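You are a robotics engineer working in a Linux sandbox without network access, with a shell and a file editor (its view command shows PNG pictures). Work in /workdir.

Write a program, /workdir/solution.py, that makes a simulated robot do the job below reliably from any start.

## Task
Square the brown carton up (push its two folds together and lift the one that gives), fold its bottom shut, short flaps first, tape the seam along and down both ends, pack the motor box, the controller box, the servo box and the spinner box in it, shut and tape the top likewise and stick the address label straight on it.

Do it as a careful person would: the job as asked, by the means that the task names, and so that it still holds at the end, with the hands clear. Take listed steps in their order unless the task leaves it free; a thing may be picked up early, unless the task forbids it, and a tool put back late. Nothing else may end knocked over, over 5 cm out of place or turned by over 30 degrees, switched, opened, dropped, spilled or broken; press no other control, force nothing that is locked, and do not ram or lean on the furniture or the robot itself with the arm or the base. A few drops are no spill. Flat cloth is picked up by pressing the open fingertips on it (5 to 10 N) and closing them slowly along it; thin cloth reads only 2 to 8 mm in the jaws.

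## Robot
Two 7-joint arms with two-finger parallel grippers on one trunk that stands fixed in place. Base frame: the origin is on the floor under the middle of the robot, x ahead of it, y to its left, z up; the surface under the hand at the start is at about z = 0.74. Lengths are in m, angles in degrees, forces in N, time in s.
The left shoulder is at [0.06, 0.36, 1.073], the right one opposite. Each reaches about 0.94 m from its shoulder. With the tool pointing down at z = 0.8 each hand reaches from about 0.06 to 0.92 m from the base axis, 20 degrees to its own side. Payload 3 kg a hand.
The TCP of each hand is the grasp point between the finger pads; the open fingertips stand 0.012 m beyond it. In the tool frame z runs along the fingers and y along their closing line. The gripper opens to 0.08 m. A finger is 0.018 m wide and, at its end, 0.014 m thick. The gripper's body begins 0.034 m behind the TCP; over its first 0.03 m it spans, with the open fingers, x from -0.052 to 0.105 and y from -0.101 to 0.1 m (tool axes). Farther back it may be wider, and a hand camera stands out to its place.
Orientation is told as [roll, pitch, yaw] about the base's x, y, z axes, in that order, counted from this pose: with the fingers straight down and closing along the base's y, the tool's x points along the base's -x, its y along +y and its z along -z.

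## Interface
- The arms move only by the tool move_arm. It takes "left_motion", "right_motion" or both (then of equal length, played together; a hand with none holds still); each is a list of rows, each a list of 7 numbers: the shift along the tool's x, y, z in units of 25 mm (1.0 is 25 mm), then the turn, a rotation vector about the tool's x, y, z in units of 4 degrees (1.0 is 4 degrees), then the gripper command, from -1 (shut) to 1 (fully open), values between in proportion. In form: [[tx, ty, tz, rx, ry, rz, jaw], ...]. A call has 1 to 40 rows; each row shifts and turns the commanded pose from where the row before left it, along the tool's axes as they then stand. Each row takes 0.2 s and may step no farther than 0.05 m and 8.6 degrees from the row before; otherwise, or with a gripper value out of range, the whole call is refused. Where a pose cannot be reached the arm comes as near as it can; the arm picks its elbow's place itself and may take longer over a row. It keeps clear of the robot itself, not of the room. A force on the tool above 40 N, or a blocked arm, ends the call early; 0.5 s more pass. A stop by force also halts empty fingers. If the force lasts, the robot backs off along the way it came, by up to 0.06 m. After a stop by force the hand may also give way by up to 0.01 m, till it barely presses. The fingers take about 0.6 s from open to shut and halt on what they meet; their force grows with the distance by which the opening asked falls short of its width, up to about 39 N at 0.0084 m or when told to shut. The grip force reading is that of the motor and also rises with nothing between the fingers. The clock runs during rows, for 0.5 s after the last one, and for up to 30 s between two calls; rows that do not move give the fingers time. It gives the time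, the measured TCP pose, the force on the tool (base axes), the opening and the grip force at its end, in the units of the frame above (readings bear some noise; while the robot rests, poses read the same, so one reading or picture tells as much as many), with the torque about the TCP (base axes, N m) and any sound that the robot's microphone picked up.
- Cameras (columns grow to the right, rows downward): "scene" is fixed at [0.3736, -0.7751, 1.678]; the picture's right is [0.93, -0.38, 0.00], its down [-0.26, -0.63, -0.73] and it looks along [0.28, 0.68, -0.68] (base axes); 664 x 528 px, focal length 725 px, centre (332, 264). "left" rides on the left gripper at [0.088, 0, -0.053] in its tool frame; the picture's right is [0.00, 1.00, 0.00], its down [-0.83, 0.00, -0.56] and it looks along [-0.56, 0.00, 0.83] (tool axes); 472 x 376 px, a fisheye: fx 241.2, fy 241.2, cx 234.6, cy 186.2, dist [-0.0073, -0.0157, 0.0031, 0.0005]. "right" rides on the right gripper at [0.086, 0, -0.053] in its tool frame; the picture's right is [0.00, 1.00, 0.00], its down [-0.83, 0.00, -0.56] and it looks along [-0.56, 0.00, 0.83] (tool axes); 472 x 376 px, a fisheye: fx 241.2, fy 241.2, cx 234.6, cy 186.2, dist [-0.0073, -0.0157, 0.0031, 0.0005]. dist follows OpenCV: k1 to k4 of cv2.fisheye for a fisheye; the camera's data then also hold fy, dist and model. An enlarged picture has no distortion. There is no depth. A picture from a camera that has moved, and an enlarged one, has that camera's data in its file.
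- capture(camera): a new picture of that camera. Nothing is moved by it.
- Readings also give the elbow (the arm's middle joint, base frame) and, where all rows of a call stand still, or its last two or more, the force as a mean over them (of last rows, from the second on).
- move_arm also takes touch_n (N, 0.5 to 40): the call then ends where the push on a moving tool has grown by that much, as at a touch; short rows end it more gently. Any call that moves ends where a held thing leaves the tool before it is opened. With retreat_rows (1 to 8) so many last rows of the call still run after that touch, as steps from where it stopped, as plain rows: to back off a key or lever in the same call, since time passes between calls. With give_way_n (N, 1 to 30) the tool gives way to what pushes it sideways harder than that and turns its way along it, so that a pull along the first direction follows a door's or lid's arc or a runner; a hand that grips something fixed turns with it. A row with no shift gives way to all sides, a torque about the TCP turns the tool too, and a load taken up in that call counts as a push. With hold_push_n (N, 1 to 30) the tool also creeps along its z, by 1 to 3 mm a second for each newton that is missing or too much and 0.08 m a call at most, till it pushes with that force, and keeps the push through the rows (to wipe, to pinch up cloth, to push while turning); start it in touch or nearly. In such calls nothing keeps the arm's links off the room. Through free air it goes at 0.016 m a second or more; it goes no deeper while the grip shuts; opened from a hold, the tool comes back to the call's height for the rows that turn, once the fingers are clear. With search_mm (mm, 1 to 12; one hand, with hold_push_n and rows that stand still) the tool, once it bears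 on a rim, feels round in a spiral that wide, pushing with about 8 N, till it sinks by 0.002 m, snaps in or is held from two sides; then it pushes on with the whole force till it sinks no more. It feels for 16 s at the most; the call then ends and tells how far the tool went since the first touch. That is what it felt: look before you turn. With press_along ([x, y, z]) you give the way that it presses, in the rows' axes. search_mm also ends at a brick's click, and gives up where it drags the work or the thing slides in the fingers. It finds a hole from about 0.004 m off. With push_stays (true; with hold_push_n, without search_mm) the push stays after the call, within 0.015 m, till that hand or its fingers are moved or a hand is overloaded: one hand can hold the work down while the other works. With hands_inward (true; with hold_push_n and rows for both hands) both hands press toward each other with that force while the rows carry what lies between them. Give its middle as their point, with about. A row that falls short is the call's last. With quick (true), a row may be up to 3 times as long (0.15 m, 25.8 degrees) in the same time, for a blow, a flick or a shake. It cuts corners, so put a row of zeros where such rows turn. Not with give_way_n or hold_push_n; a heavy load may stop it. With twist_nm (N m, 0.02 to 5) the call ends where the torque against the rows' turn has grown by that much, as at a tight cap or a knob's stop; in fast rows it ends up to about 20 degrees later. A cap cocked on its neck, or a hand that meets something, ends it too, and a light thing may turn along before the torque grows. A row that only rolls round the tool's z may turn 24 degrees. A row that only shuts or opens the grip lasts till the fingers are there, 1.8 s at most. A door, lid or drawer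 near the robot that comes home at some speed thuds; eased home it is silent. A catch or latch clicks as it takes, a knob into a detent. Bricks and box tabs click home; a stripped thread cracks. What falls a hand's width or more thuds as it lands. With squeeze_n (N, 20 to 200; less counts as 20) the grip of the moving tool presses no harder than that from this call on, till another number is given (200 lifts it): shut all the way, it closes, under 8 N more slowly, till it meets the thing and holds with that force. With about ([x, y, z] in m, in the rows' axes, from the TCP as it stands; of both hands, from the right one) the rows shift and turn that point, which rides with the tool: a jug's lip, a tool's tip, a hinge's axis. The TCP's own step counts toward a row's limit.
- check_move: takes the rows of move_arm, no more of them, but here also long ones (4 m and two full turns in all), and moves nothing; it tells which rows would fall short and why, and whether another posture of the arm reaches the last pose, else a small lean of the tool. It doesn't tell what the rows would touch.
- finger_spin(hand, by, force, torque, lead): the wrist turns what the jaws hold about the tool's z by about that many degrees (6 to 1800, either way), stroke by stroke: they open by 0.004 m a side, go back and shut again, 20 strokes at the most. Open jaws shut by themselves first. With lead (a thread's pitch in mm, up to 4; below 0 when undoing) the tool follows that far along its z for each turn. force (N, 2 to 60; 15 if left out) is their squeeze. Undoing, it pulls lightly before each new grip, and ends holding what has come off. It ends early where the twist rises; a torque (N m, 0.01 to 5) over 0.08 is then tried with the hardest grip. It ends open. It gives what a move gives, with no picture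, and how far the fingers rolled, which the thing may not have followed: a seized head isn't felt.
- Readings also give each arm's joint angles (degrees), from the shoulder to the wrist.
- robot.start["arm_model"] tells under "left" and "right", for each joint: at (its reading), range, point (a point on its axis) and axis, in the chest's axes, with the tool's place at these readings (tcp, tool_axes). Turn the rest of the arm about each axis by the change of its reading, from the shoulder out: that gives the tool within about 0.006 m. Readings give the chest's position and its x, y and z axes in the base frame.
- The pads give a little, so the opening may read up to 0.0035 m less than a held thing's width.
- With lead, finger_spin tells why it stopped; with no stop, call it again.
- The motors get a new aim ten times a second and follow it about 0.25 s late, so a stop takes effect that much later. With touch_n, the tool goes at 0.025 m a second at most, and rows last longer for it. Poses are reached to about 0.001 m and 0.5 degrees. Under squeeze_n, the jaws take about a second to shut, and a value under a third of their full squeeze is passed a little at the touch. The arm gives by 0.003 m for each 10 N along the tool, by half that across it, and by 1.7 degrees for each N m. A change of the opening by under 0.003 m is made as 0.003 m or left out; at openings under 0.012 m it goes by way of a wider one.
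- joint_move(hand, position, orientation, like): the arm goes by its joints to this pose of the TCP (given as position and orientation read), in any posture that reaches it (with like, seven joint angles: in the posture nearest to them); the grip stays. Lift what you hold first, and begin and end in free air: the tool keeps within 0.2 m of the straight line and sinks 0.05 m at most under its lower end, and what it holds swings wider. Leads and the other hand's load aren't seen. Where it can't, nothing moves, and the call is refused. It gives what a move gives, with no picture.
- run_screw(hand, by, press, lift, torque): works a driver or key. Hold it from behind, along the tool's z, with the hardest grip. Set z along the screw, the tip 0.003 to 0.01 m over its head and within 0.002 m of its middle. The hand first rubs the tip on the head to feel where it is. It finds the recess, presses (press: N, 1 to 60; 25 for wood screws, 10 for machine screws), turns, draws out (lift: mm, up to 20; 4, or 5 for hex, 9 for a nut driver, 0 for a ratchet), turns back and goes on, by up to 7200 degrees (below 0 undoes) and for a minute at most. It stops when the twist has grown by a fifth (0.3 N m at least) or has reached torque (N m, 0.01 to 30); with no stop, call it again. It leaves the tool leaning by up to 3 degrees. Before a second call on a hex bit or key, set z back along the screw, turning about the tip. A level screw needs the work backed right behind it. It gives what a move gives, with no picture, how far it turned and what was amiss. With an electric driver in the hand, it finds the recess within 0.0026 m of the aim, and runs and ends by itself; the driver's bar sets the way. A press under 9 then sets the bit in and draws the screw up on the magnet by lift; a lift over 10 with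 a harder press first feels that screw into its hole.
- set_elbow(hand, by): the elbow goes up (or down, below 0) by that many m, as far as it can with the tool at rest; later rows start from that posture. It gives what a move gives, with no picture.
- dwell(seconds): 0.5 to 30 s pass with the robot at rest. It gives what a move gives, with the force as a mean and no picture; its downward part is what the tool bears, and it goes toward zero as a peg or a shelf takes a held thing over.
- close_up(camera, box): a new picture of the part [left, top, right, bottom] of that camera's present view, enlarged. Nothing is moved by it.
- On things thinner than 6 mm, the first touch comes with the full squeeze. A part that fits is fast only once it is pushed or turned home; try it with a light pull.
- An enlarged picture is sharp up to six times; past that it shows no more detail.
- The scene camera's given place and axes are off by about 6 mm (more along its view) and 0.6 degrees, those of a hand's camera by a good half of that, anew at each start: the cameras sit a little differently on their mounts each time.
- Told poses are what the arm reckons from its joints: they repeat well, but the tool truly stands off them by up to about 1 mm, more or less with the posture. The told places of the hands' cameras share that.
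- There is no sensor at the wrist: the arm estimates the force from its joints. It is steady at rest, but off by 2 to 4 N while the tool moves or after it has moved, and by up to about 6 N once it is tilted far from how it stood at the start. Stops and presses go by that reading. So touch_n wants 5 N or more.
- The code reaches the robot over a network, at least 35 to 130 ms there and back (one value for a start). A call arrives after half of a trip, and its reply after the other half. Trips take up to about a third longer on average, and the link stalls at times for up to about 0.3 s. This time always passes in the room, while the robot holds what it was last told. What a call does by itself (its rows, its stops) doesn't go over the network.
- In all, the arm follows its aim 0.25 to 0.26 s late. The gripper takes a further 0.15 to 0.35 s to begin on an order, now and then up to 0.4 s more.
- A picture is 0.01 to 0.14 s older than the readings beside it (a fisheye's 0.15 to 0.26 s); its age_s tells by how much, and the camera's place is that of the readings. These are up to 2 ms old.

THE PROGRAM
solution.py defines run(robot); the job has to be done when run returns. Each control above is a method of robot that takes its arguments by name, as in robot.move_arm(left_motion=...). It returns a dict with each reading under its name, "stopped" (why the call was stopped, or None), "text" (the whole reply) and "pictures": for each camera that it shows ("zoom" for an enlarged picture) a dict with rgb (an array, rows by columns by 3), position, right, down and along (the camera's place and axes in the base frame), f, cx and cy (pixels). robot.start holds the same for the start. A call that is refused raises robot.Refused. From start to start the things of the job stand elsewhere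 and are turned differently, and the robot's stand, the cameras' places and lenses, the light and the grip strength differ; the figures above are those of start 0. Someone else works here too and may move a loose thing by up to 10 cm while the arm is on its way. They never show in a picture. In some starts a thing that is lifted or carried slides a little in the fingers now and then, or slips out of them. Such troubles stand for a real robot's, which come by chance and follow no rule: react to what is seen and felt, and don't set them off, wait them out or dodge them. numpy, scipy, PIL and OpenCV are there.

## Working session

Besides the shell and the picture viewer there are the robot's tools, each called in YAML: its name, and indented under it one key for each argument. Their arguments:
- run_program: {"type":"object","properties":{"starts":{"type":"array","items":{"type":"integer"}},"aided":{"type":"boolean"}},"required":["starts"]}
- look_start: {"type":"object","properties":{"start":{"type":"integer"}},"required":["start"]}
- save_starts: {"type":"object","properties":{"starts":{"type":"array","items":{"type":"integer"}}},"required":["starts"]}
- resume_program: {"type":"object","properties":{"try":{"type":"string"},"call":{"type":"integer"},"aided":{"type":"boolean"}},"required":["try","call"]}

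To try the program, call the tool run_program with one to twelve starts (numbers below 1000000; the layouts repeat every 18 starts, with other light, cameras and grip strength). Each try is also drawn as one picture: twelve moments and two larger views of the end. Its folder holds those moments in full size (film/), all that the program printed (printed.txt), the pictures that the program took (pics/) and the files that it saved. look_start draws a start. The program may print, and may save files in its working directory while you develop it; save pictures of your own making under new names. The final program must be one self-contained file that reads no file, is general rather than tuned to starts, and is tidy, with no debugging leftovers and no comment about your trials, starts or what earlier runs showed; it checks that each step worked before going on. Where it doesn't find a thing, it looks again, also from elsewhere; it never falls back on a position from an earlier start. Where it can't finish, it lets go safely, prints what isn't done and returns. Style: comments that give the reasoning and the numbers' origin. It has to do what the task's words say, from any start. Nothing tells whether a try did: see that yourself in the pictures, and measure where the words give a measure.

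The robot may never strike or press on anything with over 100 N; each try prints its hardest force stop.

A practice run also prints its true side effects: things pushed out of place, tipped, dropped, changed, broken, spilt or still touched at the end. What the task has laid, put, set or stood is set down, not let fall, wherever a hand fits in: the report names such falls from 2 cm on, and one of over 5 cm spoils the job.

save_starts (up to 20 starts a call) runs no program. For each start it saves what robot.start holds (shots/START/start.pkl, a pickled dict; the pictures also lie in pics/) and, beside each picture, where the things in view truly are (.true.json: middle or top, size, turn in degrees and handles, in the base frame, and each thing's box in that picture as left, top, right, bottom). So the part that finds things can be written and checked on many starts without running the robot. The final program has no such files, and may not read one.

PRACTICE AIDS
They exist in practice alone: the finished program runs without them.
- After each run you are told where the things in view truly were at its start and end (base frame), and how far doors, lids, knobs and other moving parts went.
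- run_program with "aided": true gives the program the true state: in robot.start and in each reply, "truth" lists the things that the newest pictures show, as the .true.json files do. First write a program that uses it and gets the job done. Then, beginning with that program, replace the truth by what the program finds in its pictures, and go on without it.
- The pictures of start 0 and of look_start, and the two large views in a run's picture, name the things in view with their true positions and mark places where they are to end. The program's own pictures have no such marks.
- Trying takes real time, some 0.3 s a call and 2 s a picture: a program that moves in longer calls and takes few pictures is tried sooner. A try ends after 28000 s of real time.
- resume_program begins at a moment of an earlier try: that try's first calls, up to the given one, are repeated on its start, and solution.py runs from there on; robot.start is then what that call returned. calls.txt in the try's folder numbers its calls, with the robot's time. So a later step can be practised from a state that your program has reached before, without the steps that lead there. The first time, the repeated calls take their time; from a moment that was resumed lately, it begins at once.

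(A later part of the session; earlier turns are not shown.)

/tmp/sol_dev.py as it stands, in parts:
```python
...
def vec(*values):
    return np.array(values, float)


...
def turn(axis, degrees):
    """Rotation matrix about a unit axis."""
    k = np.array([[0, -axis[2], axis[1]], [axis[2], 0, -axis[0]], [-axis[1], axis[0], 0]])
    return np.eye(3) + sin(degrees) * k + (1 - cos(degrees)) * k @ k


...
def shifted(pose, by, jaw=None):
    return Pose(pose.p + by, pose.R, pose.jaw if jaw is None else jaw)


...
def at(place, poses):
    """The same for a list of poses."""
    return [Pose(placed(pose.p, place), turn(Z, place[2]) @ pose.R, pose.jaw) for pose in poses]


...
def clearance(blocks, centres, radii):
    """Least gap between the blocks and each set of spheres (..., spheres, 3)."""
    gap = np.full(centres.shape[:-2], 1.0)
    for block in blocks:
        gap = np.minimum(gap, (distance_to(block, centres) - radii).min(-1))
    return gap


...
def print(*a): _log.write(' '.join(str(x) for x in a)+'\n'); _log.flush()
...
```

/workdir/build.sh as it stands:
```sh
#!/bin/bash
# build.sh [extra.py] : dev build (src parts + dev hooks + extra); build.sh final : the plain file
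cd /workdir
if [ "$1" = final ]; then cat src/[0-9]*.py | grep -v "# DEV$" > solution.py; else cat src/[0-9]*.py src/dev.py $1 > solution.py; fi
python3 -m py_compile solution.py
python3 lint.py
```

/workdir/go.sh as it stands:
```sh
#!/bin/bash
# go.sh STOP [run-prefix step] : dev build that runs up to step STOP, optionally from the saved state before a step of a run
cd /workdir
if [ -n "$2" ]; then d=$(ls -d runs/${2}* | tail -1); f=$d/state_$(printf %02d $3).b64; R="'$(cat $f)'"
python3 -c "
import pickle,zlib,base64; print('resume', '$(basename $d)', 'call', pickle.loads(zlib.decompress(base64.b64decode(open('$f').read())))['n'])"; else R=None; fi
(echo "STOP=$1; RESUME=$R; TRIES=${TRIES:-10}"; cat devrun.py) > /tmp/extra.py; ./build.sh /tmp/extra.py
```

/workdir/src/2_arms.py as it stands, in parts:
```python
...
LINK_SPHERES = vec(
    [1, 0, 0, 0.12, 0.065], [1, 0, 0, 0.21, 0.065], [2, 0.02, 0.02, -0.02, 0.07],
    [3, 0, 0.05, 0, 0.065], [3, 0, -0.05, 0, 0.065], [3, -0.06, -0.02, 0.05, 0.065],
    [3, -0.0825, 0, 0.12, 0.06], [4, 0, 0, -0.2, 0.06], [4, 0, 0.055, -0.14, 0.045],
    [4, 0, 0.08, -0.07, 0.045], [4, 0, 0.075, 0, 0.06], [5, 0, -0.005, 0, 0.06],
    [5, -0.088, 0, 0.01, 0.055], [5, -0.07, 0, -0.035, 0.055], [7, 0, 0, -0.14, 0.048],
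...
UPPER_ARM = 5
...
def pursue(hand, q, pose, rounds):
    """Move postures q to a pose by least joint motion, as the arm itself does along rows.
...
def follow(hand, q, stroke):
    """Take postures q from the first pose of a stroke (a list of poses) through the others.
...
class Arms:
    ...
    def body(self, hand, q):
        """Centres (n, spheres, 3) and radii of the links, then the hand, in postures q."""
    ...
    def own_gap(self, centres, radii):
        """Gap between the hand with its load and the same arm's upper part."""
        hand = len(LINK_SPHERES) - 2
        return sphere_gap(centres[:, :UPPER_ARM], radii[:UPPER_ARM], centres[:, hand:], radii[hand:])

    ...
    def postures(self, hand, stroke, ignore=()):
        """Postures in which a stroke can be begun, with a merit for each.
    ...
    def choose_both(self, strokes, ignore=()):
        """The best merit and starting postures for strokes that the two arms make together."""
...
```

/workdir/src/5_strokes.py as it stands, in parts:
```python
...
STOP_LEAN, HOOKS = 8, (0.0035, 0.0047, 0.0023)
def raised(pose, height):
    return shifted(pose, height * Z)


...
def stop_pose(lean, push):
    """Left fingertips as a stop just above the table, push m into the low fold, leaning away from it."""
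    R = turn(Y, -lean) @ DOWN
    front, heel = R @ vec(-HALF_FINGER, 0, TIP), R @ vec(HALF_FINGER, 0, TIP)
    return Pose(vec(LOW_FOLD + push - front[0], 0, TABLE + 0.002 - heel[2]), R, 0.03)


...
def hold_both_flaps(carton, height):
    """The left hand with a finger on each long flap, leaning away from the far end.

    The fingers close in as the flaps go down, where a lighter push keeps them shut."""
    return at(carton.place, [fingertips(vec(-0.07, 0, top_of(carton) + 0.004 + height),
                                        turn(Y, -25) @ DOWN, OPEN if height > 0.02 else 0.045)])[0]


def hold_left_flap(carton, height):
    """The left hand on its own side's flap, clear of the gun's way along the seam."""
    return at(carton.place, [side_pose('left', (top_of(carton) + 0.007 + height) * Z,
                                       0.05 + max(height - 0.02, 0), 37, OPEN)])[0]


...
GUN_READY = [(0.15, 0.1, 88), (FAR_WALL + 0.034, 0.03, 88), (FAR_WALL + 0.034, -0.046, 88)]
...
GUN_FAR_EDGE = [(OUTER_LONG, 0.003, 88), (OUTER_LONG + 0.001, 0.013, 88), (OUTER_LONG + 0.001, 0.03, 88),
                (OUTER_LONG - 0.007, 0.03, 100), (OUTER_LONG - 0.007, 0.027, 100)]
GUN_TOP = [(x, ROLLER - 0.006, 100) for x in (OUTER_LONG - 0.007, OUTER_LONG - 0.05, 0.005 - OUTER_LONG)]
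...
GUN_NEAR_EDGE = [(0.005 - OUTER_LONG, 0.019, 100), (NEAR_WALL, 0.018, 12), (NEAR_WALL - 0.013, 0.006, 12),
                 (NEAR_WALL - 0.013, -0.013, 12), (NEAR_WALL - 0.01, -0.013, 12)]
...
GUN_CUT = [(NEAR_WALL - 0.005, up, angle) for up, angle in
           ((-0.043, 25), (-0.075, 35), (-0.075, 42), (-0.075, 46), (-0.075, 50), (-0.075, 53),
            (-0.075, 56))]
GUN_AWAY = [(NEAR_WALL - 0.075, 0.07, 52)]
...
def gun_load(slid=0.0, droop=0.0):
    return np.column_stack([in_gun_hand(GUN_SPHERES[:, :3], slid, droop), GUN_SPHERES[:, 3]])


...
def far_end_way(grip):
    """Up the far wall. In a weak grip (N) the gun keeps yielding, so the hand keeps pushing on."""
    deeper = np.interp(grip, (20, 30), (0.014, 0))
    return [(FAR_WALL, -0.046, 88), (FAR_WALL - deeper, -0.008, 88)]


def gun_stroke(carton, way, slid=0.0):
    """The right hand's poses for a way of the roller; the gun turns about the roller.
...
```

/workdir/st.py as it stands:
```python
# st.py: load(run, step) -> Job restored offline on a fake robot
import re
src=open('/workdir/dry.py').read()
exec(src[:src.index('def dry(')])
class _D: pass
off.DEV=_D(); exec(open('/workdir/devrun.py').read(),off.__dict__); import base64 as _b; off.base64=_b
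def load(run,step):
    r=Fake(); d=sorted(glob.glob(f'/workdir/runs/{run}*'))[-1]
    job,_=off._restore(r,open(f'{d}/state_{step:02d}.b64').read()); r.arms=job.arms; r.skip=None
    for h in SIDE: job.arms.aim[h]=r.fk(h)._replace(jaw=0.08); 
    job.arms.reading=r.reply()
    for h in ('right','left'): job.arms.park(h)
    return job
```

```bash
cd /workdir && ./go.sh 20 >/dev/null 2>&1; cat > t19.py <<'E'
from st import *
job=load('108_start69',16); a=job.arms; carton=job.carton
print(carton, job.site, a.room['left wall'].centre[1]-a.room['left wall'].half[1])
a.load['right']=gun_load()
far_end=far_end_way(40)
first = gun_stroke(carton, GUN_READY + far_end + GUN_FAR_EDGE + GUN_TOP[:2])
second = gun_stroke(carton, GUN_TOP[1:] + GUN_NEAR_EDGE + GUN_CUT + GUN_AWAY)
holding = ([hold_both_flaps(carton, 0.12)] + [hold_both_flaps(carton, 0)] * (len(first) - 1) + [hold_left_flap(carton, 0)] * len(second))
for h,s in (('left',holding),('right',first+second)):
    m,p=a.postures(h,s,['carton']); print(h,len(m),m[:5].round(2)); 
    if len(m):
        q=p[0]; c,r=a.body(h,q); links=slice(2,len(LINK_SPHERES))
        for n,b in a.room.items():
            if not n.startswith('carton'):
                g=clearance([b],c[:,links],r[links])
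                if g.min()<0.04: print('  ',n,g.min().round(3),g.argmin())
        print(q.round().astype(int)[[0,3,6,-1]], a.own_gap(c,r).min())
print(a.choose_both({'left': holding, 'right': first + second}, ['carton'])[0])
print({k:(v.centre.round(2),v.half.round(2)) for k,v in a.room.items() if 'carton' not in k})
E
python3 t19.py
```

```text
Carton(place=array([ 0.5971, -0.0245, -8.5678]), rim=0.838, shear=np.float64(-0.7112437214733173), short=array([97.8244, 97.9964]), long=array([34.6851, 36.3214])) [ 0.6  -0.03 -6.  ] 0.54
left 80 [0.92 0.92 0.92 0.92 0.92]
[[ 78  10 -39 131 -19  21  49]
 [ 71  27 -31 131 -10   5  47]
 [ 71  27 -31 131 -10   5  47]
 [  7  34  14 111  67  49  47]] 0.3744942760386067
right 0 []
-1.0
{'table': (array([0.7 , 0.  , 0.24]), array([1. , 1.5, 0.5])), 'mast': (array([-0.08,  0.  ,  1.34]), array([0.08, 0.08, 0.6 ])), 'left column': (array([0.06, 0.36, 0.92]), array([0.08, 0.08, 0.18])), 'right column': (array([ 0.06, -0.36,  0.92]), array([0.08, 0.08, 0.18])), 'left wall': (array([0.65, 0.64, 1.49]), array([1.  , 0.1 , 0.75])), 'leaflet': (array([ 0.95, -0.  ,  0.78]), array([0.1 , 0.22, 0.21])), 'far wall': (array([1.12, 0.  , 1.49]), array([0.1 , 1.  , 0.75])), 'feeder': (array([0.91, 0.31, 0.78]), array([0.05, 0.06, 0.04])), 'label': (array([0.87, 0.31, 0.82]), array([0.04, 0.03, 0.  ])), 'gun handle': (array([ 0.58, -0.48,  0.77]), array([0.06, 0.01, 0.02])), 'gun roll': (array([ 0.67, -0.39,  0.77]), array([0.05, 0.05, 0.03])), 'gun nose': (array([ 0.75, -0.38,  0.77]), array([0.05, 0.02, 0.03]))}
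```

```bash
cd /workdir && sed -n '/^# ---- the tape gun/,/^Slot/p' src/5_strokes.py | head -5; grep -n "GUN_" src/5_strokes.py | head -30; sed -n '/^GUN_GRIP/,/^def lay_down/p' src/5_strokes.py
```

```text
153:GUN_READY = [(0.15, 0.1, 88), (FAR_WALL + 0.034, 0.03, 88), (FAR_WALL + 0.034, -0.046, 88)]
156:GUN_FAR_EDGE = [(OUTER_LONG, 0.003, 88), (OUTER_LONG + 0.001, 0.013, 88), (OUTER_LONG + 0.001, 0.03, 88),
158:GUN_TOP = [(x, ROLLER - 0.006, 100) for x in (OUTER_LONG - 0.007, OUTER_LONG - 0.05, 0.005 - OUTER_LONG)]
161:GUN_NEAR_EDGE = [(0.005 - OUTER_LONG, 0.019, 100), (NEAR_WALL, 0.018, 12), (NEAR_WALL - 0.013, 0.006, 12),
164:GUN_CUT = [(NEAR_WALL - 0.005, up, angle) for up, angle in
167:GUN_AWAY = [(NEAR_WALL - 0.075, 0.07, 52)]
169:GUN_SPHERES = vec(*[[x, y, 0.769, radius] for x, y, radius in (
175:    return np.column_stack([in_gun_hand(GUN_SPHERES[:, :3], slid, droop), GUN_SPHERES[:, 3]])
180:    length = GUN_ROLLER[0] - GUN_GRIP.p[0] + slid
181:    return [shifted(GUN_GRIP, vec(length * (1 - cos(angle)) - slid, 0, length * sin(angle)))
201:        poses.append(Pose(vec(x, 0, top_of(carton) + up) + gun @ (GUN_GRIP.p - slid * X - GUN_ROLLER),
202:                          gun @ GUN_GRIP.R, 0.0))
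219:    length, half, nose = 0.29, 0.027, GUN_ROLLER[0] + ROLLER
220:    arc = [Pose(vec(nose - length * sin(angle) + half * cos(angle), GUN_GRIP.p[1],
```

```bash
cd /workdir && cat > t19.py <<'E'
from st import *
job=load('108_start69',16); a=job.arms; carton=job.carton
a.load['right']=gun_load()
far_end=far_end_way(40)
def merit(place):
    c=carton._replace(place=vec(*place))
    s = gun_stroke(c, GUN_READY + far_end + GUN_FAR_EDGE + GUN_TOP + GUN_NEAR_EDGE + GUN_CUT + GUN_AWAY)
    m,p=a.postures('right',s,['carton'])
    return (m[0] if len(m) else -1)
for x in (0.59,0.60,0.61,0.62):
  print('x',x)
  for y in (0.03,0.015,0,-0.015,-0.03,-0.045):
    print(f'{y:6.3f}',' '.join(f'{merit((x,y,yaw)):5.2f}' for yaw in (-12,-10,-8,-6,-4,-2,0,2,4,6)))
E
time python3 t19.py
```

```text
x 0.59
 0.030 -1.00 -1.00 -1.00 -1.00  0.07  0.35  0.56  0.50  0.51  0.41
 0.015 -1.00 -1.00 -1.00 -0.06  0.16  0.42  0.43  0.36  0.32  0.45
 0.000 -1.00 -1.00 -1.00 -0.02  0.23  0.36  0.30  0.32  0.31  0.40
-0.015 -1.00 -1.00 -1.00  0.05  0.29  0.22  0.17  0.26  0.21  0.29
-0.030 -1.00 -1.00 -1.00  0.12  0.16  0.10  0.05  0.20  0.12  0.18
-0.045 -1.00 -1.00 -0.05  0.10  0.04  0.02 -0.05  0.12  0.16  0.08
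x 0.6
 0.030 -1.00 -1.00 -1.00  0.05  0.24  0.47  0.63  0.58  0.63  0.64
 0.015 -1.00 -1.00 -1.00  0.05  0.29  0.55  0.50  0.48  0.41  0.55
 0.000 -1.00 -1.00 -1.00  0.11  0.36  0.44  0.38  0.42  0.40  0.38
-0.015 -1.00 -1.00 -0.06  0.18  0.38  0.31  0.25  0.21  0.35  0.32
-0.030 -1.00 -1.00 -0.05  0.26  0.24  0.18  0.27  0.19  0.08  0.26
-0.045 -1.00 -1.00  0.09  0.18  0.11  0.09  0.21  0.24  0.16  0.16
x 0.61
 0.030 -1.00 -1.00 -0.06  0.15  0.39  0.62  0.72  0.67  0.62  0.57
 0.015 -1.00 -1.00 -0.01  0.19  0.42  0.65  0.58  0.54  0.57  0.65
 0.000 -1.00 -1.00  0.00  0.23  0.49  0.52  0.48  0.41  0.37  0.48
-0.015 -1.00 -1.00  0.06  0.27  0.45  0.39  0.44  0.30  0.35  0.50
-0.030 -1.00 -1.00  0.13  0.39  0.32  0.35  0.22  0.33  0.30  0.17
-0.045 -1.00 -0.04  0.22  0.26  0.20  0.16  0.12  0.09  0.22  0.35
x 0.62
 0.030 -1.00 -1.00  0.04  0.29  0.44  0.65  0.80  0.74  0.70  0.57
 0.015 -1.00 -1.00  0.11  0.33  0.52  0.73  0.68  0.63  0.58  0.54
 0.000 -1.00 -0.05  0.15  0.35  0.62  0.60  0.55  0.62  0.47  0.65
-0.015 -1.00 -0.05  0.19  0.41  0.53  0.50  0.49  0.54  0.36  0.54
-0.030 -1.00  0.01  0.26  0.47  0.40  0.45  0.46  0.27  0.27  0.41
-0.045 -1.00  0.06  0.36  0.35  0.31  0.24  0.35  0.41  0.42  0.20
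real	0m33.764s
user	0m33.862s
sys	0m0.084s
```

```bash
cd /workdir && for s in 67 69 70; do echo "## $s"; grep -B3 -A3 "elbow would" runs/108_start$s/log.txt | cut -c1-200; done; sed -n 1,90p src/dev.py | grep -n "q\b\|elbow" | head
```

```text
## 67
squeeze 14.475937256999194 30.85510764326191 0.014810563786988576
  [124]m L 429,46,756 F-1,14,-1 w30 R 446,-166,912 F-2,-9,19 w80  | lw=87
  [125]m L 427,61,759 F0,6,-0 w30 R 443,-133,912 F-2,-3,19 w80  | lw=101
Trouble: the left elbow would meet the wall.
  [126]d  | 
  [127]m R 441,-132,979 F0,-1,-0 w80  | lw=45
  [128]j L 438,101,896 F-1,-0,1 w30 q-2,1,38,153,20,13,-54  | lw=44
--
  [145]m R 444,-161,900 F-4,-2,10 w80  | 
  [146]m R 444,-161,900 F-5,-2,15 w80  | 
  [147]m L 425,61,759 F-0,3,-2 w30 R 442,-131,895 F-0,-4,2 w80  | lw=109
Trouble: the left elbow would meet the wall.
  [148]d  | lw=110
  [149]m R 441,-130,980 F-1,-1,0 w80  | lw=78
  [150]j L 425,105,889 F1,0,1 w30 q-6,0,43,155,21,14,-55  | lw=53
## 69
squeeze 14.100741469662237 30.45649079744199 0.0147016284315809
  [115]m L 441,47,757 F1,15,-1 w30 R 443,-166,912 F-3,-9,17 w80  | lw=86 C=440,-77,746,y-89,t2
  [116]m L 440,62,759 F0,8,-2 w30 R 443,-133,912 F-2,-4,18 w80  | lw=100 C=440,-78,748,y-89,t3
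Trouble: the left elbow would meet the wall.
  [117]d  | C=439,-78,748,y-89,t3
  [118]m R 442,-133,980 F-1,-0,-1 w80  | lw=43 C=439,-73,742,y-90,t0
  [119]m L 440,59,981 F1,1,-1 w30  | 
## 70
squeeze 13.750031167710231 29.460225432703066 0.013918331588024087
  [127]m L 442,50,757 F0,12,-0 w30 R 443,-165,911 F-0,-8,23 w80  | lw=86 C=443,-76,746,y-90,t2
  [128]m L 442,64,758 F0,7,-1 w30 R 443,-132,912 F2,-3,20 w80  | lw=100 C=443,-76,748,y-90,t3
Trouble: the left elbow would meet the wall.
  [129]d  | C=443,-77,747,y-90,t3
  [130]m R 442,-133,979 F1,1,-0 w80  | lw=46 C=442,-69,742,y-90,t0
  [131]j L 443,102,896 F0,-1,0 w30 q-3,2,38,152,23,16,-60  | lw=43
--
  [148]m R 443,-157,900 F-2,-4,11 w80  | C=443,-92,742,y-89,t0
  [149]m R 443,-156,899 F-2,-3,17 w80  | 
  [150]m L 440,65,760 F0,4,-1 w30 R 442,-126,894 F1,-5,-1 w80  | lw=111 C=443,-96,745,y-90,t1
Trouble: the left elbow would meet the wall.
  [151]d  | lw=112
  [152]m R 442,-125,979 F0,-2,1 w80  | lw=82 C=443,-77,769,y-89,t14
  [153]m L 440,65,981 F-0,-0,0 w30  | lw=55 C=444,-64,742,y-88,t0
45:    t=f"[{DEV.n}]{control[0]}"+''.join(f" {h[0].upper()} {f(s.pose(h).p*1000)} F{f(s.force(h))} w{s.width(h)*1000:.0f}"+(f" q{f(s.joints(h))}" if control=='joint_move' or r['stopped'] else '') for h in hs)
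```

```bash
cd /workdir && grep -n "j L" runs/108_start69/log.txt | awk -F'[][]' '$2<116 && $2>95' | cut -c1-120; grep -h "m L\|m R" runs/108_start69/log.txt | awk -F'[][]' '$2<117 && $2>106' | cut -c1-100; ls runs/108_start69; grep -n "STOP_LEAN\|def stop_pose" -A0 src/5_strokes.py; sed -n '/^def stop_pose/,/^def fold_pose/p' src/5_strokes.py; grep -h "left wall\|^wall\|find_wall" runs/108_start69/log.txt | head -3; sed -n '/def find_wall/,/def find_leaflet/p' src/4_eyes.py
```

```text
103:  [103]j L 664,100,890 F-1,1,-1 w80 q20,33,2,99,9,52,-30  | 
104:  [104]j L 441,58,865 F-0,2,-0 w80 q32,10,6,143,14,22,-64  | 
  [107]m L 440,58,866 F-1,2,-0 w30 R 443,-315,878 F-2,-0,-1 w80  | 
  [110]m L 440,58,768 F-0,2,3 w30 R 443,-314,780 F-1,-0,-0 w80  | 
  [111]m L 440,58,756 F1,1,0 w30 R 444,-314,769 F0,0,0 w80  | 
  [112]m L 440,43,755 F-0,18,4 w30 R 444,-298,768 F-1,-18,-1 w80  | C=440,-76,742,y-89,t0
  [113]m L 441,42,755 F-3,30,7 w30 R 445,-298,768 F-1,-31,-1 w80  | 
  [114]m L 440,44,755 F-0,14,2 w30 R 444,-284,826 F-0,-14,4 w80  | lw=25
  [115]m L 441,47,757 F1,15,-1 w30 R 443,-166,912 F-3,-9,17 w80  | lw=86 C=440,-77,746,y-89,t2
  [116]m L 440,62,759 F0,8,-2 w30 R 443,-133,912 F-2,-4,18 w80  | lw=100 C=440,-78,748,y-89,t3
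calls.txt
film
film.png
known.pkl
known0.pkl
log.txt
pics
printed.txt
shots.pkl
solution.py
state_00.b64
state_01.b64
state_02.b64
state_03.b64
state_04.b64
state_05.b64
state_06.b64
state_07.b64
state_08.b64
state_09.b64
state_10.b64
state_11.b64
state_12.b64
state_13.b64
state_14.b64
state_15.b64
state_16.b64
12:STOP_LEAN, HOOKS = 8, (0.0035, 0.0047, 0.0023)
--
28:def stop_pose(lean, push):
def stop_pose(lean, push):
    """Left fingertips as a stop just above the table, push m into the low fold, leaning away from it."""
    R = turn(Y, -lean) @ DOWN
    front, heel = R @ vec(-HALF_FINGER, 0, TIP), R @ vec(HALF_FINGER, 0, TIP)
    return Pose(vec(LOW_FOLD + push - front[0], 0, TABLE + 0.002 - heel[2]), R, 0.03)


def fold_pose(angle, push, hook=HOOKS[0]):
wall 0.54
wall -0.004714395269619053 [-2.5 -4.6 -5.3]
    def find_wall(self, picture):
        """The left wall's foot is the darkest straight line on that side of the table."""
        x, y = np.linspace(0.4, 0.85, 40), np.arange(0.42, 0.75, 0.002)
        best = (0, None, None)
        for yaw in np.arange(-5, 5.1, 1):
            grid = np.stack(np.broadcast_arrays(x, y[:, None] + (x - 0.65) * sin(yaw), TABLE), -1)
            uv = picture.project(grid)
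            values = np.where(sample(picture.seen, uv) > 0.99, sample(picture.value, uv), 1)
            dip = np.median(np.minimum(values[:-20], values[20:]) - values[10:-10], axis=1)
            best = highest([best, (dip.max(), y[10 + dip.argmax()], yaw)])
        if best[0] > 0.04:
            self.arms.room['left wall'] = upright_block(0.65, best[1] + 0.1, best[2], (2, 0.2, 1.5))

    def find_leaflet(self, pictures):
```

```bash
cd /workdir && cat > t20.py <<'E'
from st import *
job=load('108_start69',1); a=job.arms
place=vec(0.442,-0.149,-89.55)
wall=a.room['left wall']; print(wall.centre[1]-0.1)
def gaps(q0,stroke):
    P,ap=follow('left',q0[None],stroke); q=P[0]
    c,r=a.body('left',q); g=clearance([wall],c[:,:UPPER_ARM],r[:UPPER_ARM])
    return q,g,ap
hands=lambda angle,push: at(place,[stop_pose(np.clip(angle-40,STOP_LEAN,32),push)])[0]
near=hands(2,-0.012); over=raised(near,0.11)
away=turn(Z,place[2])@-X
q0=vec(32,10,6,143,14,22,-64)
q0=pursue('left',q0[None],over,10)[0][0]
stop=hands(83,0.007)
for name,g in (('now',(-0.14,0.11,0.2)),('b',(-0.14,0.15,0.2)),('c',(-0.1,0.13,0.2)),('d',(-0.1,0.16,0.17)),('e',(-0.14,0.2,0.2)),('f',(-0.1,0.2,0.15))):
  gone=at(place,[shifted(stop_pose(0,g[0]),vec(0,g[1],g[2]))])
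  for mid in ([shifted(stop,0.03*away+0.03*Z),shifted(stop,0.05*away+0.08*Z)],[shifted(stop,0.03*away+0.03*Z),shifted(stop,0.045*away+0.07*Z+0.03*X)]):
    s=[over,near,hands(45,0.007),stop,*mid,*gone]
    q,gp,ap=gaps(q0,s); print(name,gone[0].p.round(2),(gp[ap]*1000).round(), (gp.min()*1000).round(), q[gp.argmin()].round())
E
python3 t20.py; grep -h "^  \[1[0-9][0-9]\]" runs/108_start68/log.txt | grep -A4 "lw=10[01]" | head -8 | cut -c1-120
```

```text
0.54
now [0.55 0.19 0.95] [126. 144. 147.  58.  31.  14.  81.] 14.0 [-38.  32.  66. 151.  27.   2. -95.]
now [0.55 0.19 0.95] [126. 144. 147.  58.  31.  24.  87.] 24.0 [-32.  33.  59. 146.  26.   4. -96.]
b [0.59 0.19 0.95] [126. 144. 147.  58.  31.  14.  73.] 14.0 [-38.  32.  66. 151.  27.   2. -95.]
b [0.59 0.19 0.95] [126. 144. 147.  58.  31.  24.  81.] 24.0 [-32.  33.  59. 146.  26.   4. -96.]
c [0.57 0.15 0.95] [126. 144. 147.  58.  31.  14.  87.] 14.0 [-38.  32.  66. 151.  27.   2. -95.]
c [0.57 0.15 0.95] [126. 144. 147.  58.  31.  24.  93.] 24.0 [-32.  33.  59. 146.  26.   4. -96.]
d [0.6  0.15 0.92] [126. 144. 147.  58.  31.  14.  92.] 14.0 [-38.  32.  66. 151.  27.   2. -95.]
d [0.6  0.15 0.92] [126. 144. 147.  58.  31.  24.  99.] 24.0 [-32.  33.  59. 146.  26.   4. -96.]
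e [0.64 0.19 0.95] [126. 144. 147.  58.  31.  14.  72.] 14.0 [-38.  32.  66. 151.  27.   2. -95.]
e [0.64 0.19 0.95] [126. 144. 147.  58.  31.  24.  80.] 24.0 [-32.  33.  59. 146.  26.   4. -96.]
f [0.64 0.15 0.9 ] [126. 144. 147.  58.  31.  14. 100.] 14.0 [-38.  32.  66. 151.  27.   2. -95.]
f [0.64 0.15 0.9 ] [126. 144. 147.  58.  31.  24. 106.] 24.0 [-32.  33.  59. 146.  26.   4. -96.]
  [118]m L 440,62,759 F-1,5,-2 w29 R 443,-133,912 F0,-5,22 w80  | lw=100
  [119]m L 547,187,954 F-0,0,-1 w29  | lw=98
  [120]m R 440,-55,876 F-0,-1,3 w80  | lw=128
  [121]m R 440,-53,875 F-0,-2,4 w80  | lw=129
  [122]m R 441,-51,873 F-0,-2,4 w80  | lw=130
```

```bash
cd /workdir && cat >> t20.py <<'E'
print()
al=turn(Z,place[2])@Y
for x1,x2,x3,l in ((0.02,0.06,0.11,0),(0.03,0.08,0.13,0),(0.04,0.1,0.15,0),(0.05,0.1,0.15,0),(0.05,0.12,0.16,0)):
  gone=at(place,[shifted(stop_pose(0,-0.14),vec(0,x3,0.2))])
  mid=[shifted(stop,0.03*away+0.03*Z+x1*al),shifted(stop,0.05*away+0.08*Z+x2*al)]
  s=[over,near,hands(45,0.007),stop,shifted(stop,0.017*away),*mid,*gone]
  q,gp,ap=gaps(q0,s); print(x1,x2,x3,(gp[ap]*1000).round(), (gp.min()*1000).round(), q[gp.argmin()].round())
E
python3 t20.py | tail -5; python3 - <<'E'
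import pickle
print(open('/workdir/runs/108_start69/calls.txt').read().split('\n')[114:118])
E
```

```text
0.02 0.06 0.11 [126. 144. 147.  58.  43.  34.  26.  88.] 26.0 [-31.  32.  56. 141.  25.   9. -96.]
0.03 0.08 0.13 [126. 144. 147.  58.  43.  36.  30.  86.] 30.0 [-28.  32.  53. 138.  25.  12. -96.]
0.04 0.1 0.15 [126. 144. 147.  58.  43.  38.  34.  86.] 34.0 [-26.  33.  50. 134.  24.  14. -95.]
0.05 0.1 0.15 [126. 144. 147.  58.  43.  40.  35.  86.] 35.0 [-26.  33.  50. 134.  24.  14. -95.]
0.05 0.12 0.16 [126. 144. 147.  58.  43.  40.  38.  87.] 38.0 [-24.  34.  47. 131.  23.  16. -95.]
['115 151.4 s move_arm', '116 153.4 s move_arm', '117 155.1 s dwell', '118 157.1 s move_arm']
```

```bash
cd /workdir && cat ed.py | head -20; sed -n 1,60p src/5_strokes.py; sed -n '/^    def aim/,/^    def zoom/p' src/4_eyes.py; sed -n '/^def fit(/,/^def /p' src/3_sight.py
```

```text
A,S,E,K,J=['/workdir/src/'+n for n in ('2_arms.py','3_sight.py','4_eyes.py','5_strokes.py','6_job.py')]
G='/workdir/src/1_geometry.py'
def sub(p,a,b):
    s=open(p).read(); assert s.count(a)==1,(p,a,s.count(a)); open(p,'w').write(s.replace(a,b))
def span(p,a,z,b):
    "replace from the start of a up to (not including) z"
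    s=open(p).read(); assert s.count(a)==1,(p,a,s.count(a)); i=s.index(a); j=s.index(z,i+1); open(p,'w').write(s[:i]+b+s[j:])
# ======================================================================================
# Strokes: the hands' poses, each about the middle of the thing that it works on
# ======================================================================================

LOW_FOLD = -0.185     # x of the flat carton's fold that stays on the table
HINGE = 0.04          # x of the crease about which the other fold swings up,
SHORT_WALL = 0.15     # and the length of that swing's arm,
FLAT_ANGLE = 2        # which lies at this angle to begin with
# A push on the flat carton opens it by a lever of only 3 mm, and only if both fingertips meet
# the folds between their two layers. The left one does so at this lean. The right one does so
# one board's thickness down the edge; later attempts try a little lower and higher.
STOP_LEAN, HOOKS = 8, (0.0035, 0.0047, 0.0023)


def raised(pose, height):
    return shifted(pose, height * Z)


def backed(pose, distance):
    return shifted(pose, -distance * pose.R[:, 2])


def fingertips(place, R, jaw):
    """The pose that has the middle between the fingertips at a place."""
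    return Pose(place - TIP * R[:, 2], R, jaw)


def stop_pose(lean, push):
    """Left fingertips as a stop just above the table, push m into the low fold, leaning away from it."""
    R = turn(Y, -lean) @ DOWN
    front, heel = R @ vec(-HALF_FINGER, 0, TIP), R @ vec(HALF_FINGER, 0, TIP)
    return Pose(vec(LOW_FOLD + push - front[0], 0, TABLE + 0.002 - heel[2]), R, 0.03)


def fold_pose(angle, push, hook=HOOKS[0]):
    """The open right hand astride the other fold, with the short wall raised by angle.

    The outer finger leans by 12 degrees, so that its tip bites into the fold's edge. It
    reaches hook m down the edge at first, and 11 mm later."""
    R = turn(Z, 90) @ turn(X, 12) @ DOWN
    fold = vec(HINGE + SHORT_WALL * cos(angle), 0, TABLE + 0.007 + SHORT_WALL * sin(angle))
    depth = np.interp(angle, (3, 40), (hook, 0.011))
    tip = fold - depth * vec(min(sin(12) / cos(12), cos(angle) / sin(angle)), 0, 1)
    return Pose(tip + R @ vec(0, OPEN / 2, -TIP) - push * X, R, OPEN)


def side_pose(hand, middle, half, pitch, jaw, roll=0.0):
    """A hand that points inward along y and down by pitch, its fingers' edge half from middle."""
    up = turn(Y, roll) @ Z
    R = frame(-SIDE[hand] * cos(pitch) * Y - sin(pitch) * up, up)
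    return fingertips(middle + SIDE[hand] * (half + HALF_FINGER * abs(sin(pitch))) * Y, R, jaw)


# Rolling the carton between both hands about y: the height of the grip at the start, in the
# air and at the end, half the width gripped, the opening, and roll and pitch at start and end.
Roll = namedtuple('Roll', 'heights half jaw rolls pitches')
# From lying on a long wall to standing on its top flaps, held by the short walls' middles.
STAND_UP = Roll((TABLE + OUTER_WIDE, 0.905, RIM_ON_FLAPS - WALL / 2 + 0.002), OUTER_LONG, 0.045,
                (0, 90), (22, 22))
# From there onto its taped bottom, held 20 mm toward the open top so that the hands end
    def aim(self, hand, target, offsets, ups=(-X, Y, -Y, X)):
        """Put the camera at the first handy offset from the target, with one of ups upward.

        The target comes 14 degrees above the picture's middle, clear of the fingers."""
        options = []
        for offset, up in product(offsets, ups):
            axes = frame(-offset, np.cross(-up, -offset)) @ turn(X, -14)
            R = axes @ CAMERA_AXES.T
            pose = Pose(target + offset - R @ CAMERA_AT, R)
            if self.arms.gap(self.arms.swept(hand, [pose])) > 0.015:
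                options.append(self.arms.choose(hand, [pose]))
                if options[-1][0] > 0.45:
                    break
        merit, q = highest([(-1, None), *options])
        if merit <= 0.1:
            raise Trouble(f'the {hand} camera cannot be brought to look at {target.round(2)}')
        self.arms.fly(hand, q)

    def look(self, hand, target, radius, distance, aside=0.0):
        """An enlarged picture from above; slanted toward the shoulder if reach requires it."""
        home = unit((SHOULDERS[hand] - target) * vec(1, 1, 0))
        ways = [unit(cos(slant) * Z + sin(slant) * home + aside * np.cross(Z, home)) for slant in (8, 25, 40)]
        self.aim(hand, target, [distance * way for way in ways])
        return self.zoom(hand, target, radius)

    def sweep(self, shift=0.0):
        """Wide pictures that cover the table between them, from places varied by shift."""
        pictures = []
        for hand, target, offset in (('right', vec(0.45, -0.2, TABLE), vec(0.05, -0.05, 0.42)),
                                     ('right', vec(0.72, -0.2, TABLE), vec(-0.2, -0.03, 0.42)),
                                     ('left', vec(0.72, 0.27, TABLE), vec(-0.2, 0.03, 0.42)),
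                                     ('left', vec(0.45, 0.27, TABLE), vec(0.05, 0.03, 0.42))):
            self.aim(hand, target + shift * vec(1, SIDE[hand], 0), [offset], (-X,))
            pictures.append(self.glance(hand))
        return pictures

    # ---- the cameras' own errors ----

    def calibrate(self, hand, place):
        """Find how a camera sits on its hand, from the flat carton seen in three attitudes.

        The carton's size gives the error along the view, the turns between the views the rest."""
        middle = vec(*place[:2], TABLE)
        self.mount[hand] = np.zeros(6)
        views = []
        for up in (-X, turn(Z, 80) @ -X, turn(Z, -80) @ -X):
            # Standing off toward the picture's top keeps the hand upright and the views apart.
            self.aim(hand, middle, [0.34 * Z + aside * up for aside in (0.1, 0.0, -0.1)],
                     (up, turn(Z, 25) @ up, turn(Z, -25) @ up))
            picture = self.zoom(hand, middle, 0.24)
            mask = picture.mask('card', 0.36)
            # Someone may have moved the carton meanwhile; then the views do not belong together.
            if picture.match(placed(FLAT, place), mask) < 0.7:
                raise Trouble('the flat carton is not where it was seen')

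            def seen_from_mount(x, picture=picture):
                R = picture.tool.R
                swing = Rotation.from_rotvec(R @ x[3:6], degrees=True).as_matrix()
                return picture.position + (placed(FLAT, x[6:]) - picture.position - R @ x[:3]) @ swing
            views.append((picture, mask, seen_from_mount))
        # The robot's description puts the errors near 4 mm and 0.35 degrees.
        x = fit([0] * 6 + [*place], [0.004] * 3 + [0.35] * 3 + [0.02, 0.02, 5], views)
        if min(picture.agreement(shape(x), mask) for picture, mask, shape in views) < 0.7:
            raise Trouble(f'the views of the {hand} camera do not agree')
        self.mount[hand] = x[:6]

    # ---- what stands still ----

    def find_wall(self, picture):
        """The left wall's foot is the darkest straight line on that side of the table."""
        x, y = np.linspace(0.4, 0.85, 40), np.arange(0.42, 0.75, 0.002)
        best = (0, None, None)
        for yaw in np.arange(-5, 5.1, 1):
            grid = np.stack(np.broadcast_arrays(x, y[:, None] + (x - 0.65) * sin(yaw), TABLE), -1)
            uv = picture.project(grid)
            values = np.where(sample(picture.seen, uv) > 0.99, sample(picture.value, uv), 1)
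            dip = np.median(np.minimum(values[:-20], values[20:]) - values[10:-10], axis=1)
            best = highest([best, (dip.max(), y[10 + dip.argmax()], yaw)])
        if best[0] > 0.04:
            self.arms.room['left wall'] = upright_block(0.65, best[1] + 0.1, best[2], (2, 0.2, 1.5))

    def find_leaflet(self, pictures):
        """Place the leaflet where its drawings are brown and its blank places are not."""
        around = vec([0, 0], [0.018, 0], [-0.018, 0], [0, 0.018], [0, -0.018])
        feet = vec(*product(np.arange(0.7, 1.05, 0.005), np.arange(-0.3, 0.25, 0.005), [TABLE]))

        def brownness(spots, yaw):
            board = (LEAFLET_WIDTH / 2 - spots[:, :1]) * Y + spots[:, 1:] * LEAFLET_UP
            total = count = 0
            for picture in pictures:
                uv = picture.project(feet[:, None] + board @ turn(Z, yaw).T)
                brown = picture.saturation.clip(0, 0.2) * (np.abs(picture.hue - 30) < 20)
                seen = sample(picture.seen, uv)
                total, count = total + (sample(brown, uv) * seen).sum(1), count + seen.sum(1)
            return total / (count + 0.2 * len(spots))
        yaws = np.arange(-24, 25, 3)
        scores = vec(*[brownness((DRAWINGS[:, None] + around).reshape(-1, 2), yaw) - brownness(BLANKS, yaw)
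                       for yaw in yaws])
        if scores.max() < 0.07:
            raise Trouble('the leaflet is not to be seen')
        # Many places score nearly alike. Their mean is steady to 7 mm, at a fixed offset from the foot.
        i, j = np.nonzero(scores > 0.93 * scores.max())
        self.enter_leaflet(vec(*feet[j, :2].mean(0), yaws[i].mean()) - vec(0.012, -0.008, 2.3))

    def enter_leaflet(self, place):
        """All behind the board counts as taken, since its prop stands there."""
        R = frame(LEAFLET_UP, X)
        self.arms.room['leaflet'] = moved_block(
            Block(TABLE * Z + R @ vec(0.09, 0, LEAFLET_HEIGHT / 2 - 0.05), R,
                  vec(0.1, LEAFLET_WIDTH / 2 + 0.005, LEAFLET_HEIGHT / 2 + 0.06)), place)
        # The leaflet is 0.193 m deep, and the far wall cannot be nearer than its back corners.
        back = placed(vec([0.185, 0.21, 0], [0.185, -0.21, 0]), place)[:, 0].max()
        self.arms.room['far wall'] = upright_block(back + 0.1, 0, 0, (0.2, 2, 1.5))

    # ---- loose things ----

    def enter(self, name, place):
        """Note where a thing lies, and make it an obstacle there."""
        self.places[name] = vec(*place)
        if name == 'gun':
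            parts = {'gun ' + part: block for part, block in GUN[self.gun].parts.items()}
        elif name == 'label':
            parts = {'feeder': FEEDER, 'label': upright_block(0, 0, 0, (0.09, 0.06, 0.002), LABEL_Z)}
        elif name == 'flat':
            self.forget('carton')
            parts = {'carton': upright_block(0, 0, 0, (*2 * FLAT_HALF, 0.013))}
        else:
            parts = {name: upright_block(0, 0, 0, self.sizes[name])}
        self.arms.room.update({key: moved_block(block, place) for key, block in parts.items()})

    def forget(self, name):
        for key in [key for key in self.arms.room if key.startswith(name)]:
            del self.arms.room[key]

    def spot_flat(self, pictures, near):
        match, _, place = search(pictures, 'card', [FLAT], near)
        if match < 0.5:
            return match, None
        # The dark slots between the upper flaps tell which way round it lies.
        along, across = np.meshgrid(np.linspace(-0.012, 0.012, 25), np.linspace(0.06, 0.11, 6))
        strips = np.stack([np.r_[along, along] + FLAT_SLOT, np.r_[across, -across],
                           np.full((12, 25), TABLE + 0.01)], -1)

        def slot_depth(yaw):
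            depths = []
            for picture in pictures:
                uv = picture.project(placed(strips, (*place[:2], yaw)))
                values = sample(picture.value, uv)
                depths += [*(1 - values.min(1) / values.max(1))[sample(picture.seen, uv).all(1)]]
            return np.median(depths) if depths else 0
        place = (*place[:2], wrap(max((place[2], place[2] + 180), key=slot_depth)))
        views = [(picture, picture.mask('card', 0.36), lambda x: placed(FLAT, x)) for picture in pictures]
        return match, fit(place, (0.02, 0.02, 5), views, 0.008)

    def spot_label(self, pictures, near):
        """Find the dark feeder; the label is the white patch that overhangs one of its sides."""
        best = (0.0, None)
        body = cuboid(FEEDER._replace(centre=FEEDER.centre * Z))
        for picture in pictures:
            # Darker and paler than the blue box, whose hue it shares.
            slate = picture.coloured('slate') & (picture.saturation < 0.2) & (picture.value < 0.62)
            size = int(0.008 * picture.f / (picture.position[2] - LABEL_Z)) | 1
            slate = cv2.morphologyEx(slate.astype(np.uint8), cv2.MORPH_OPEN, np.ones((size, size)))
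            hulls = np.zeros(picture.shape, np.uint8)
            for outline in outlines(slate):
                cv2.fillConvexPoly(hulls, cv2.convexHull(outline), 1)
            match, _, place = search([picture], hulls > 0, [body], near)
            if match > best[0]:
                white = picture.mask((hulls > slate) & (picture.value > 0.62), 0.25)
                way = max((vec(*place[:2] - FEEDER.centre[0] * turn(Z, yaw)[:2, 0], wrap(yaw))
                           for yaw in place[2] + np.arange(4) * 90),
                          key=lambda way: picture.cover(placed(LABEL_BACK, way), white))
                if picture.cover(placed(LABEL_BACK, way), white) > 0.5:
                    views = [(picture, white, lambda x: placed(LABEL, x))]
                    best = (match, fit(way, (0.004, 0.004, 2), views, 0.008))
        return best

    def spot_gun(self, pictures, near):
        match, index, place = search(pictures, 'red', [attitude.red for attitude in GUN.values()], near)
        if match > 0.5:
            self.gun = list(GUN)[index]
        if match > 0.5 and self.gun == 'standing':
            # The handle looks alike from both ends; the roll of tape stands beyond its front.
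            place = max((place, place + vec(0, 0, 180)), key=lambda way: sum(
                picture.cover(placed(cuboid(STANDING_GUN['roll']), way), picture.mask('card', 0.3))
                for picture in pictures))
        return match, place

    def spot_box(self, name, pictures, near):
        colour, size = BOXES[name]
        width, length, height = size
        match, _, place = search(pictures, colour, [cuboid(upright_block(0, 0, 0, size))], near)
        # Dropped, it may stand on a side or an end. For the spinner box that makes no difference.
        if match < 0.9 and width != length:
            sizes = ((height, length, width), (height, width, length))
            tipped = search(pictures, colour, [cuboid(upright_block(0, 0, 0, size)) for size in sizes], near)
            if tipped[0] > max(match + 0.05, 0.8):
                match, size, place = tipped[0], sizes[tipped[1]], tipped[2]
        if match > 0.5:
            self.sizes[name] = size
        return match, place

    def spot(self, name, pictures, near=None):
        """How well the pictures show a thing, from 0 to 1, and its place."""
        if name in BOXES:
            return self.spot_box(name, pictures, near or LEFT_PART)
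        finder = {'flat': self.spot_flat, 'label': self.spot_label, 'gun': self.spot_gun}[name]
        return finder(pictures, near or ANYWHERE)

    def locate(self, name, hand):
        """Measure a thing from close by. If it is not where it was, search the whole table."""
        radius, distance = {'flat': (0.24, 0.36), 'gun': (0.18, 0.3),
                            'label': (0.11, 0.22)}.get(name, (0.09, 0.22))
        for shift in (0.0, 0.04, -0.04):
            if name in self.places:
                middle = vec(*self.places[name][:2], TABLE + 0.02)
                if name == 'gun':
                    middle = placed(GUN[self.gun].middle, self.places[name])
                if name == 'label':
                    middle = placed(vec(0.03, 0, LABEL_Z - 0.02), self.places[name])
                # Each try looks from another side, in case glare or a neighbour spoilt the last.
                picture = self.look(hand, middle, radius, distance, aside=14 * shift)
                self.match, place = self.spot(name, [picture], (middle, radius))
                # The flat carton may merge with the roll of tape or the leaflet's drawings.
                if self.match > (0.7 if name == 'flat' else 0.8):
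                    self.enter(name, place)
                    return place
            match, place = self.spot(name, self.sweep(shift))
            if match > 0.5:
                self.enter(name, place)
        raise Trouble(f'the {name} is not to be found')

    def unmoved(self, hand, faces, colour, tolerance):
        """Whether a last glance, from where the hand waits, still shows a shape in its place."""
        middle = faces.mean((0, 1))
        # Measured anew in the very place that a glance doubted, it was the glance that erred.
        if np.linalg.norm(middle - self.doubted) < tolerance:
            return True
        picture = self.glance(hand)
        mask = picture.mask(colour, np.linalg.norm(middle - picture.position))

        def shape(x):
            return placed(faces - middle * vec(1, 1, 0), (*middle[:2] + x[:2], x[2]))
        found = shape(fit([0, 0, 0], (0.01, 0.01, 3), [(picture, mask, shape)]))
        drawn = picture.draw(found) & picture.seen
        if (np.count_nonzero(drawn & mask) > 0.7 * np.count_nonzero(drawn)
                and np.linalg.norm(found - faces, axis=-1).mean() < tolerance):
            return True
        self.doubted = middle
        return False

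    def gun_slide(self):
        """How far the held gun has slid out of the fingers along its handle.

        The handle's end lies right over the hand's camera. Up to some 20 mm it blacks out the
        middle of the picture's upper edge; beyond that it can be measured."""
        picture, handle = self.glance('right'), cuboid(GUN_PARTS['handle'])
        if picture.value[4:16, 200:270].mean() < 0.15:
            return 0.0
        red = picture.mask('red', 0.1)

        def match(slide):
            return picture.match(picture.tool.p + in_gun_hand(handle, *slide) @ picture.tool.R.T, red)
        slid, droop = max(product(np.arange(0.01, 0.13, 0.005), range(-15, 46, 5)), key=match)
        print('gun_slide', round(slid, 3), droop, round(match((slid, droop)), 2))  # DEV
        return slid if slid > 0.025 else 0.0

    # ---- the opened carton ----

    def enter_carton(self, *states):
        """Make the carton an obstacle, in each state that it may be in."""
        self.forget('carton')
        for index, block in enumerate(block for carton in states for block in carton_blocks(carton)):
            self.arms.room[f'carton {index}'] = block

    def measure(self, *states):
        """Fit each likely state of the carton to a slanting view from either side.

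        Returns the best agreement and the carton that has it."""
        carton = states[0]
        self.enter_carton(*states)
        middle = vec(*carton.place[:2], ((carton.rim or RIM_ON_BOTTOM) + FLAP + TABLE) / 2)
        self.views = []
        for hand, side in SIDE.items():
            ways = [turn(Z, side * bearing) @ X for bearing in (125, 110, 140)]
            self.aim(hand, middle, [0.28 * way + 0.27 * Z for way in ways], ways[:1])
            self.views.append(self.zoom(hand, middle, 0.2))
        agreement, carton = highest(fit_carton(state, self.views) for state in states)
        if agreement > 0.8 or carton.rim is None:
            return agreement, carton
        # A long flap that stands far off its expected angle escapes the fit.
        return highest(fit_carton(carton._replace(long=np.add(carton.long, change)), self.views)
                       for change in ((0, 0), *product((-16, 16), repeat=2)))

    def locate_carton(self, *states):
        """Measure the carton. If it is not where it was, search the table for it."""
        for shift in (0.0, 0.04, -0.04):
            # On its side and without tape, it may have sagged to any angle.
            lying = [state for state in states if state.rim is None][:1]
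            shapes = [*states, *[sagged(state, shear) for state in lying for shear in (25, 45, 62)]]
            # A right fit agrees along 80 % of the outline or more, a misplaced one along half.
            agreement, carton = self.measure(*shapes)
            if agreement > 0.7:
                self.enter_carton(carton)
                return carton
            match, index, place = search(self.sweep(shift), 'card', [*map(carton_faces, shapes)], ANYWHERE)
            if match > 0.4:
                yaw = shapes[index].place[2] + wrap(place[2] - shapes[index].place[2], 180)
                states = [state._replace(place=vec(*place[:2], yaw), shear=shapes[index].shear)
                          for state in states]
        raise Trouble('the carton is not to be found as it was left')

    def seam_shows(self, carton):
        """Whether the latest pictures of the carton show tape along most of its top."""
        return np.mean([shows_tape(picture, carton, x, 0) for picture in self.views
                        for x in np.linspace(-0.09, 0.09, 7)]) > 0.7

    def untaped(self, carton):
        """Look at the shut carton from beyond each end. Returns the parts that show no tape."""
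        bare = []
        for hand, end, name in (('right', 1, 'far'), ('left', -1, 'near')):
            edge = placed(vec(end * (HALF_LONG - 0.03), 0, top_of(carton)), carton.place)
            out = end * turn(Z, carton.place[2]) @ X
            self.aim(hand, edge, [turn(Z, -aside) @ out * far + high * Z
                                  for aside in (0, 25, 45) for far, high in ((0.16, 0.2), (0.12, 0.22))])
            picture = self.zoom(hand, edge, 0.12)
            if not all(shows_tape(picture, carton, end * OUTER_LONG, down) for down in (0.016, 0.029)):
                bare.append(f'the {name} end')
            # Glare on the top may hide the tape in one view, so there any view counts.
            if not all(any(shows_tape(view, carton, end * x, 0) for view in (picture, *self.views))
                       for x in np.linspace(0, 0.096, 5)):
                bare.append(f"the seam's {name} half")
        return bare

    # ---- the label, off its feeder ----

    def label_in_hand(self, carton, side):
        """How the label, which the left hand holds above the carton, has slid in the fingers.

        Returns its shift and turn (x, y, yaw) in its own axes, or None if it is not there."""
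        axes = label_axes(self.arms.pose('left'), side)

        def shape(x):
            # It droops by x[3], some 5 degrees.
            return axes.p + placed(LABEL + vec(LABEL_HELD, 0, -LABEL_Z), x) @ (axes.R @ turn(Y, x[3])).T
        guess = vec(0, 0, 0, 5)
        middle, ahead = shape(guess).mean((0, 1)), turn(Z, carton.place[2]) @ X
        self.aim('right', middle, [turn(Z, -aside) @ ahead * far + high * Z
                                   for aside in (25, 0, 45) for far, high in ((0.14, 0.22), (0.12, 0.25))])
        found = fit_label(self.zoom('right', middle, 0.08), carton, shape, guess, (0.01, 0.01, 10, 3))
        return None if found is None else found[:3]

    def label_on(self, carton, expected):
        """The label's place on the carton's top, in the carton's axes; None if it is not there."""
        def shape(x):
            return placed(placed(LABEL + (top_of(carton) - LABEL_Z) * Z, x), carton.place)
        picture = self.look('left', shape(expected).mean((0, 1)), 0.11, 0.24)
        return fit_label(picture, carton, shape, expected, (0.02, 0.02, 10))

def fit(guess, spread, views, slack=0.016):
    """Adjust parameters till each shape's outline lies on that of its mask.

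    views holds (picture, mask, function from parameters to faces); spread says how far each
    parameter may be off. Points farther than slack from the mask's outline count less, and
    slack shrinks to 2 mm, so that hidden or merged parts end up with no say."""
    guess, spread = np.array(guess, float), np.array(spread, float)
    found = [outline_at(mask) for _, mask, _ in views]
    x = guess.copy()
    for scale in np.maximum(slack * 0.75 ** np.arange(14), 0.002):
        rows, misses = [np.eye(len(x))], [(x - guess) / spread]
        for (picture, _, shape), observed in zip(views, found):
            faces = shape(x)
            uv = picture.project(faces)
            depth, outward = outline_at(picture.draw(faces))(uv)
            miss, slope = observed(uv)
            # Points count that are on the shape's outline, in view, and face as the mask's edge.
            seen = sample(cv2.erode(picture.seen.astype(np.uint8), np.ones((5, 5))), uv) > 0.99
            use = (depth > -1.5) & seen & ((outward * slope).sum(-1) > 0.2)
            if not use.any():
                continue
            metres = np.linalg.norm(faces[use] - picture.position, axis=1) / picture.f
            miss = miss[use] * metres
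            moved = np.array([picture.project(shape(x + d)[use]) - uv[use]
                              for d in np.diag(spread) / 1000]) * 1000
            # A mask may be a little too fat or thin all round; that must not shift the fit.
            if scale < 0.004:
                miss -= np.clip(np.median(miss), -0.001, 0.001)
            weight = 1 / (1 + (miss / scale) ** 2) / (2 * scale)
            rows.append((moved * slope[use]).sum(-1).T * (metres * weight)[:, None])
            misses.append(miss * weight)
        x -= spread * np.linalg.lstsq(np.vstack(rows), np.concatenate(misses), rcond=None)[0]
    return x


# ---- shapes, as arrays (faces, points round each face, 3) ----

def quads(corners):
```

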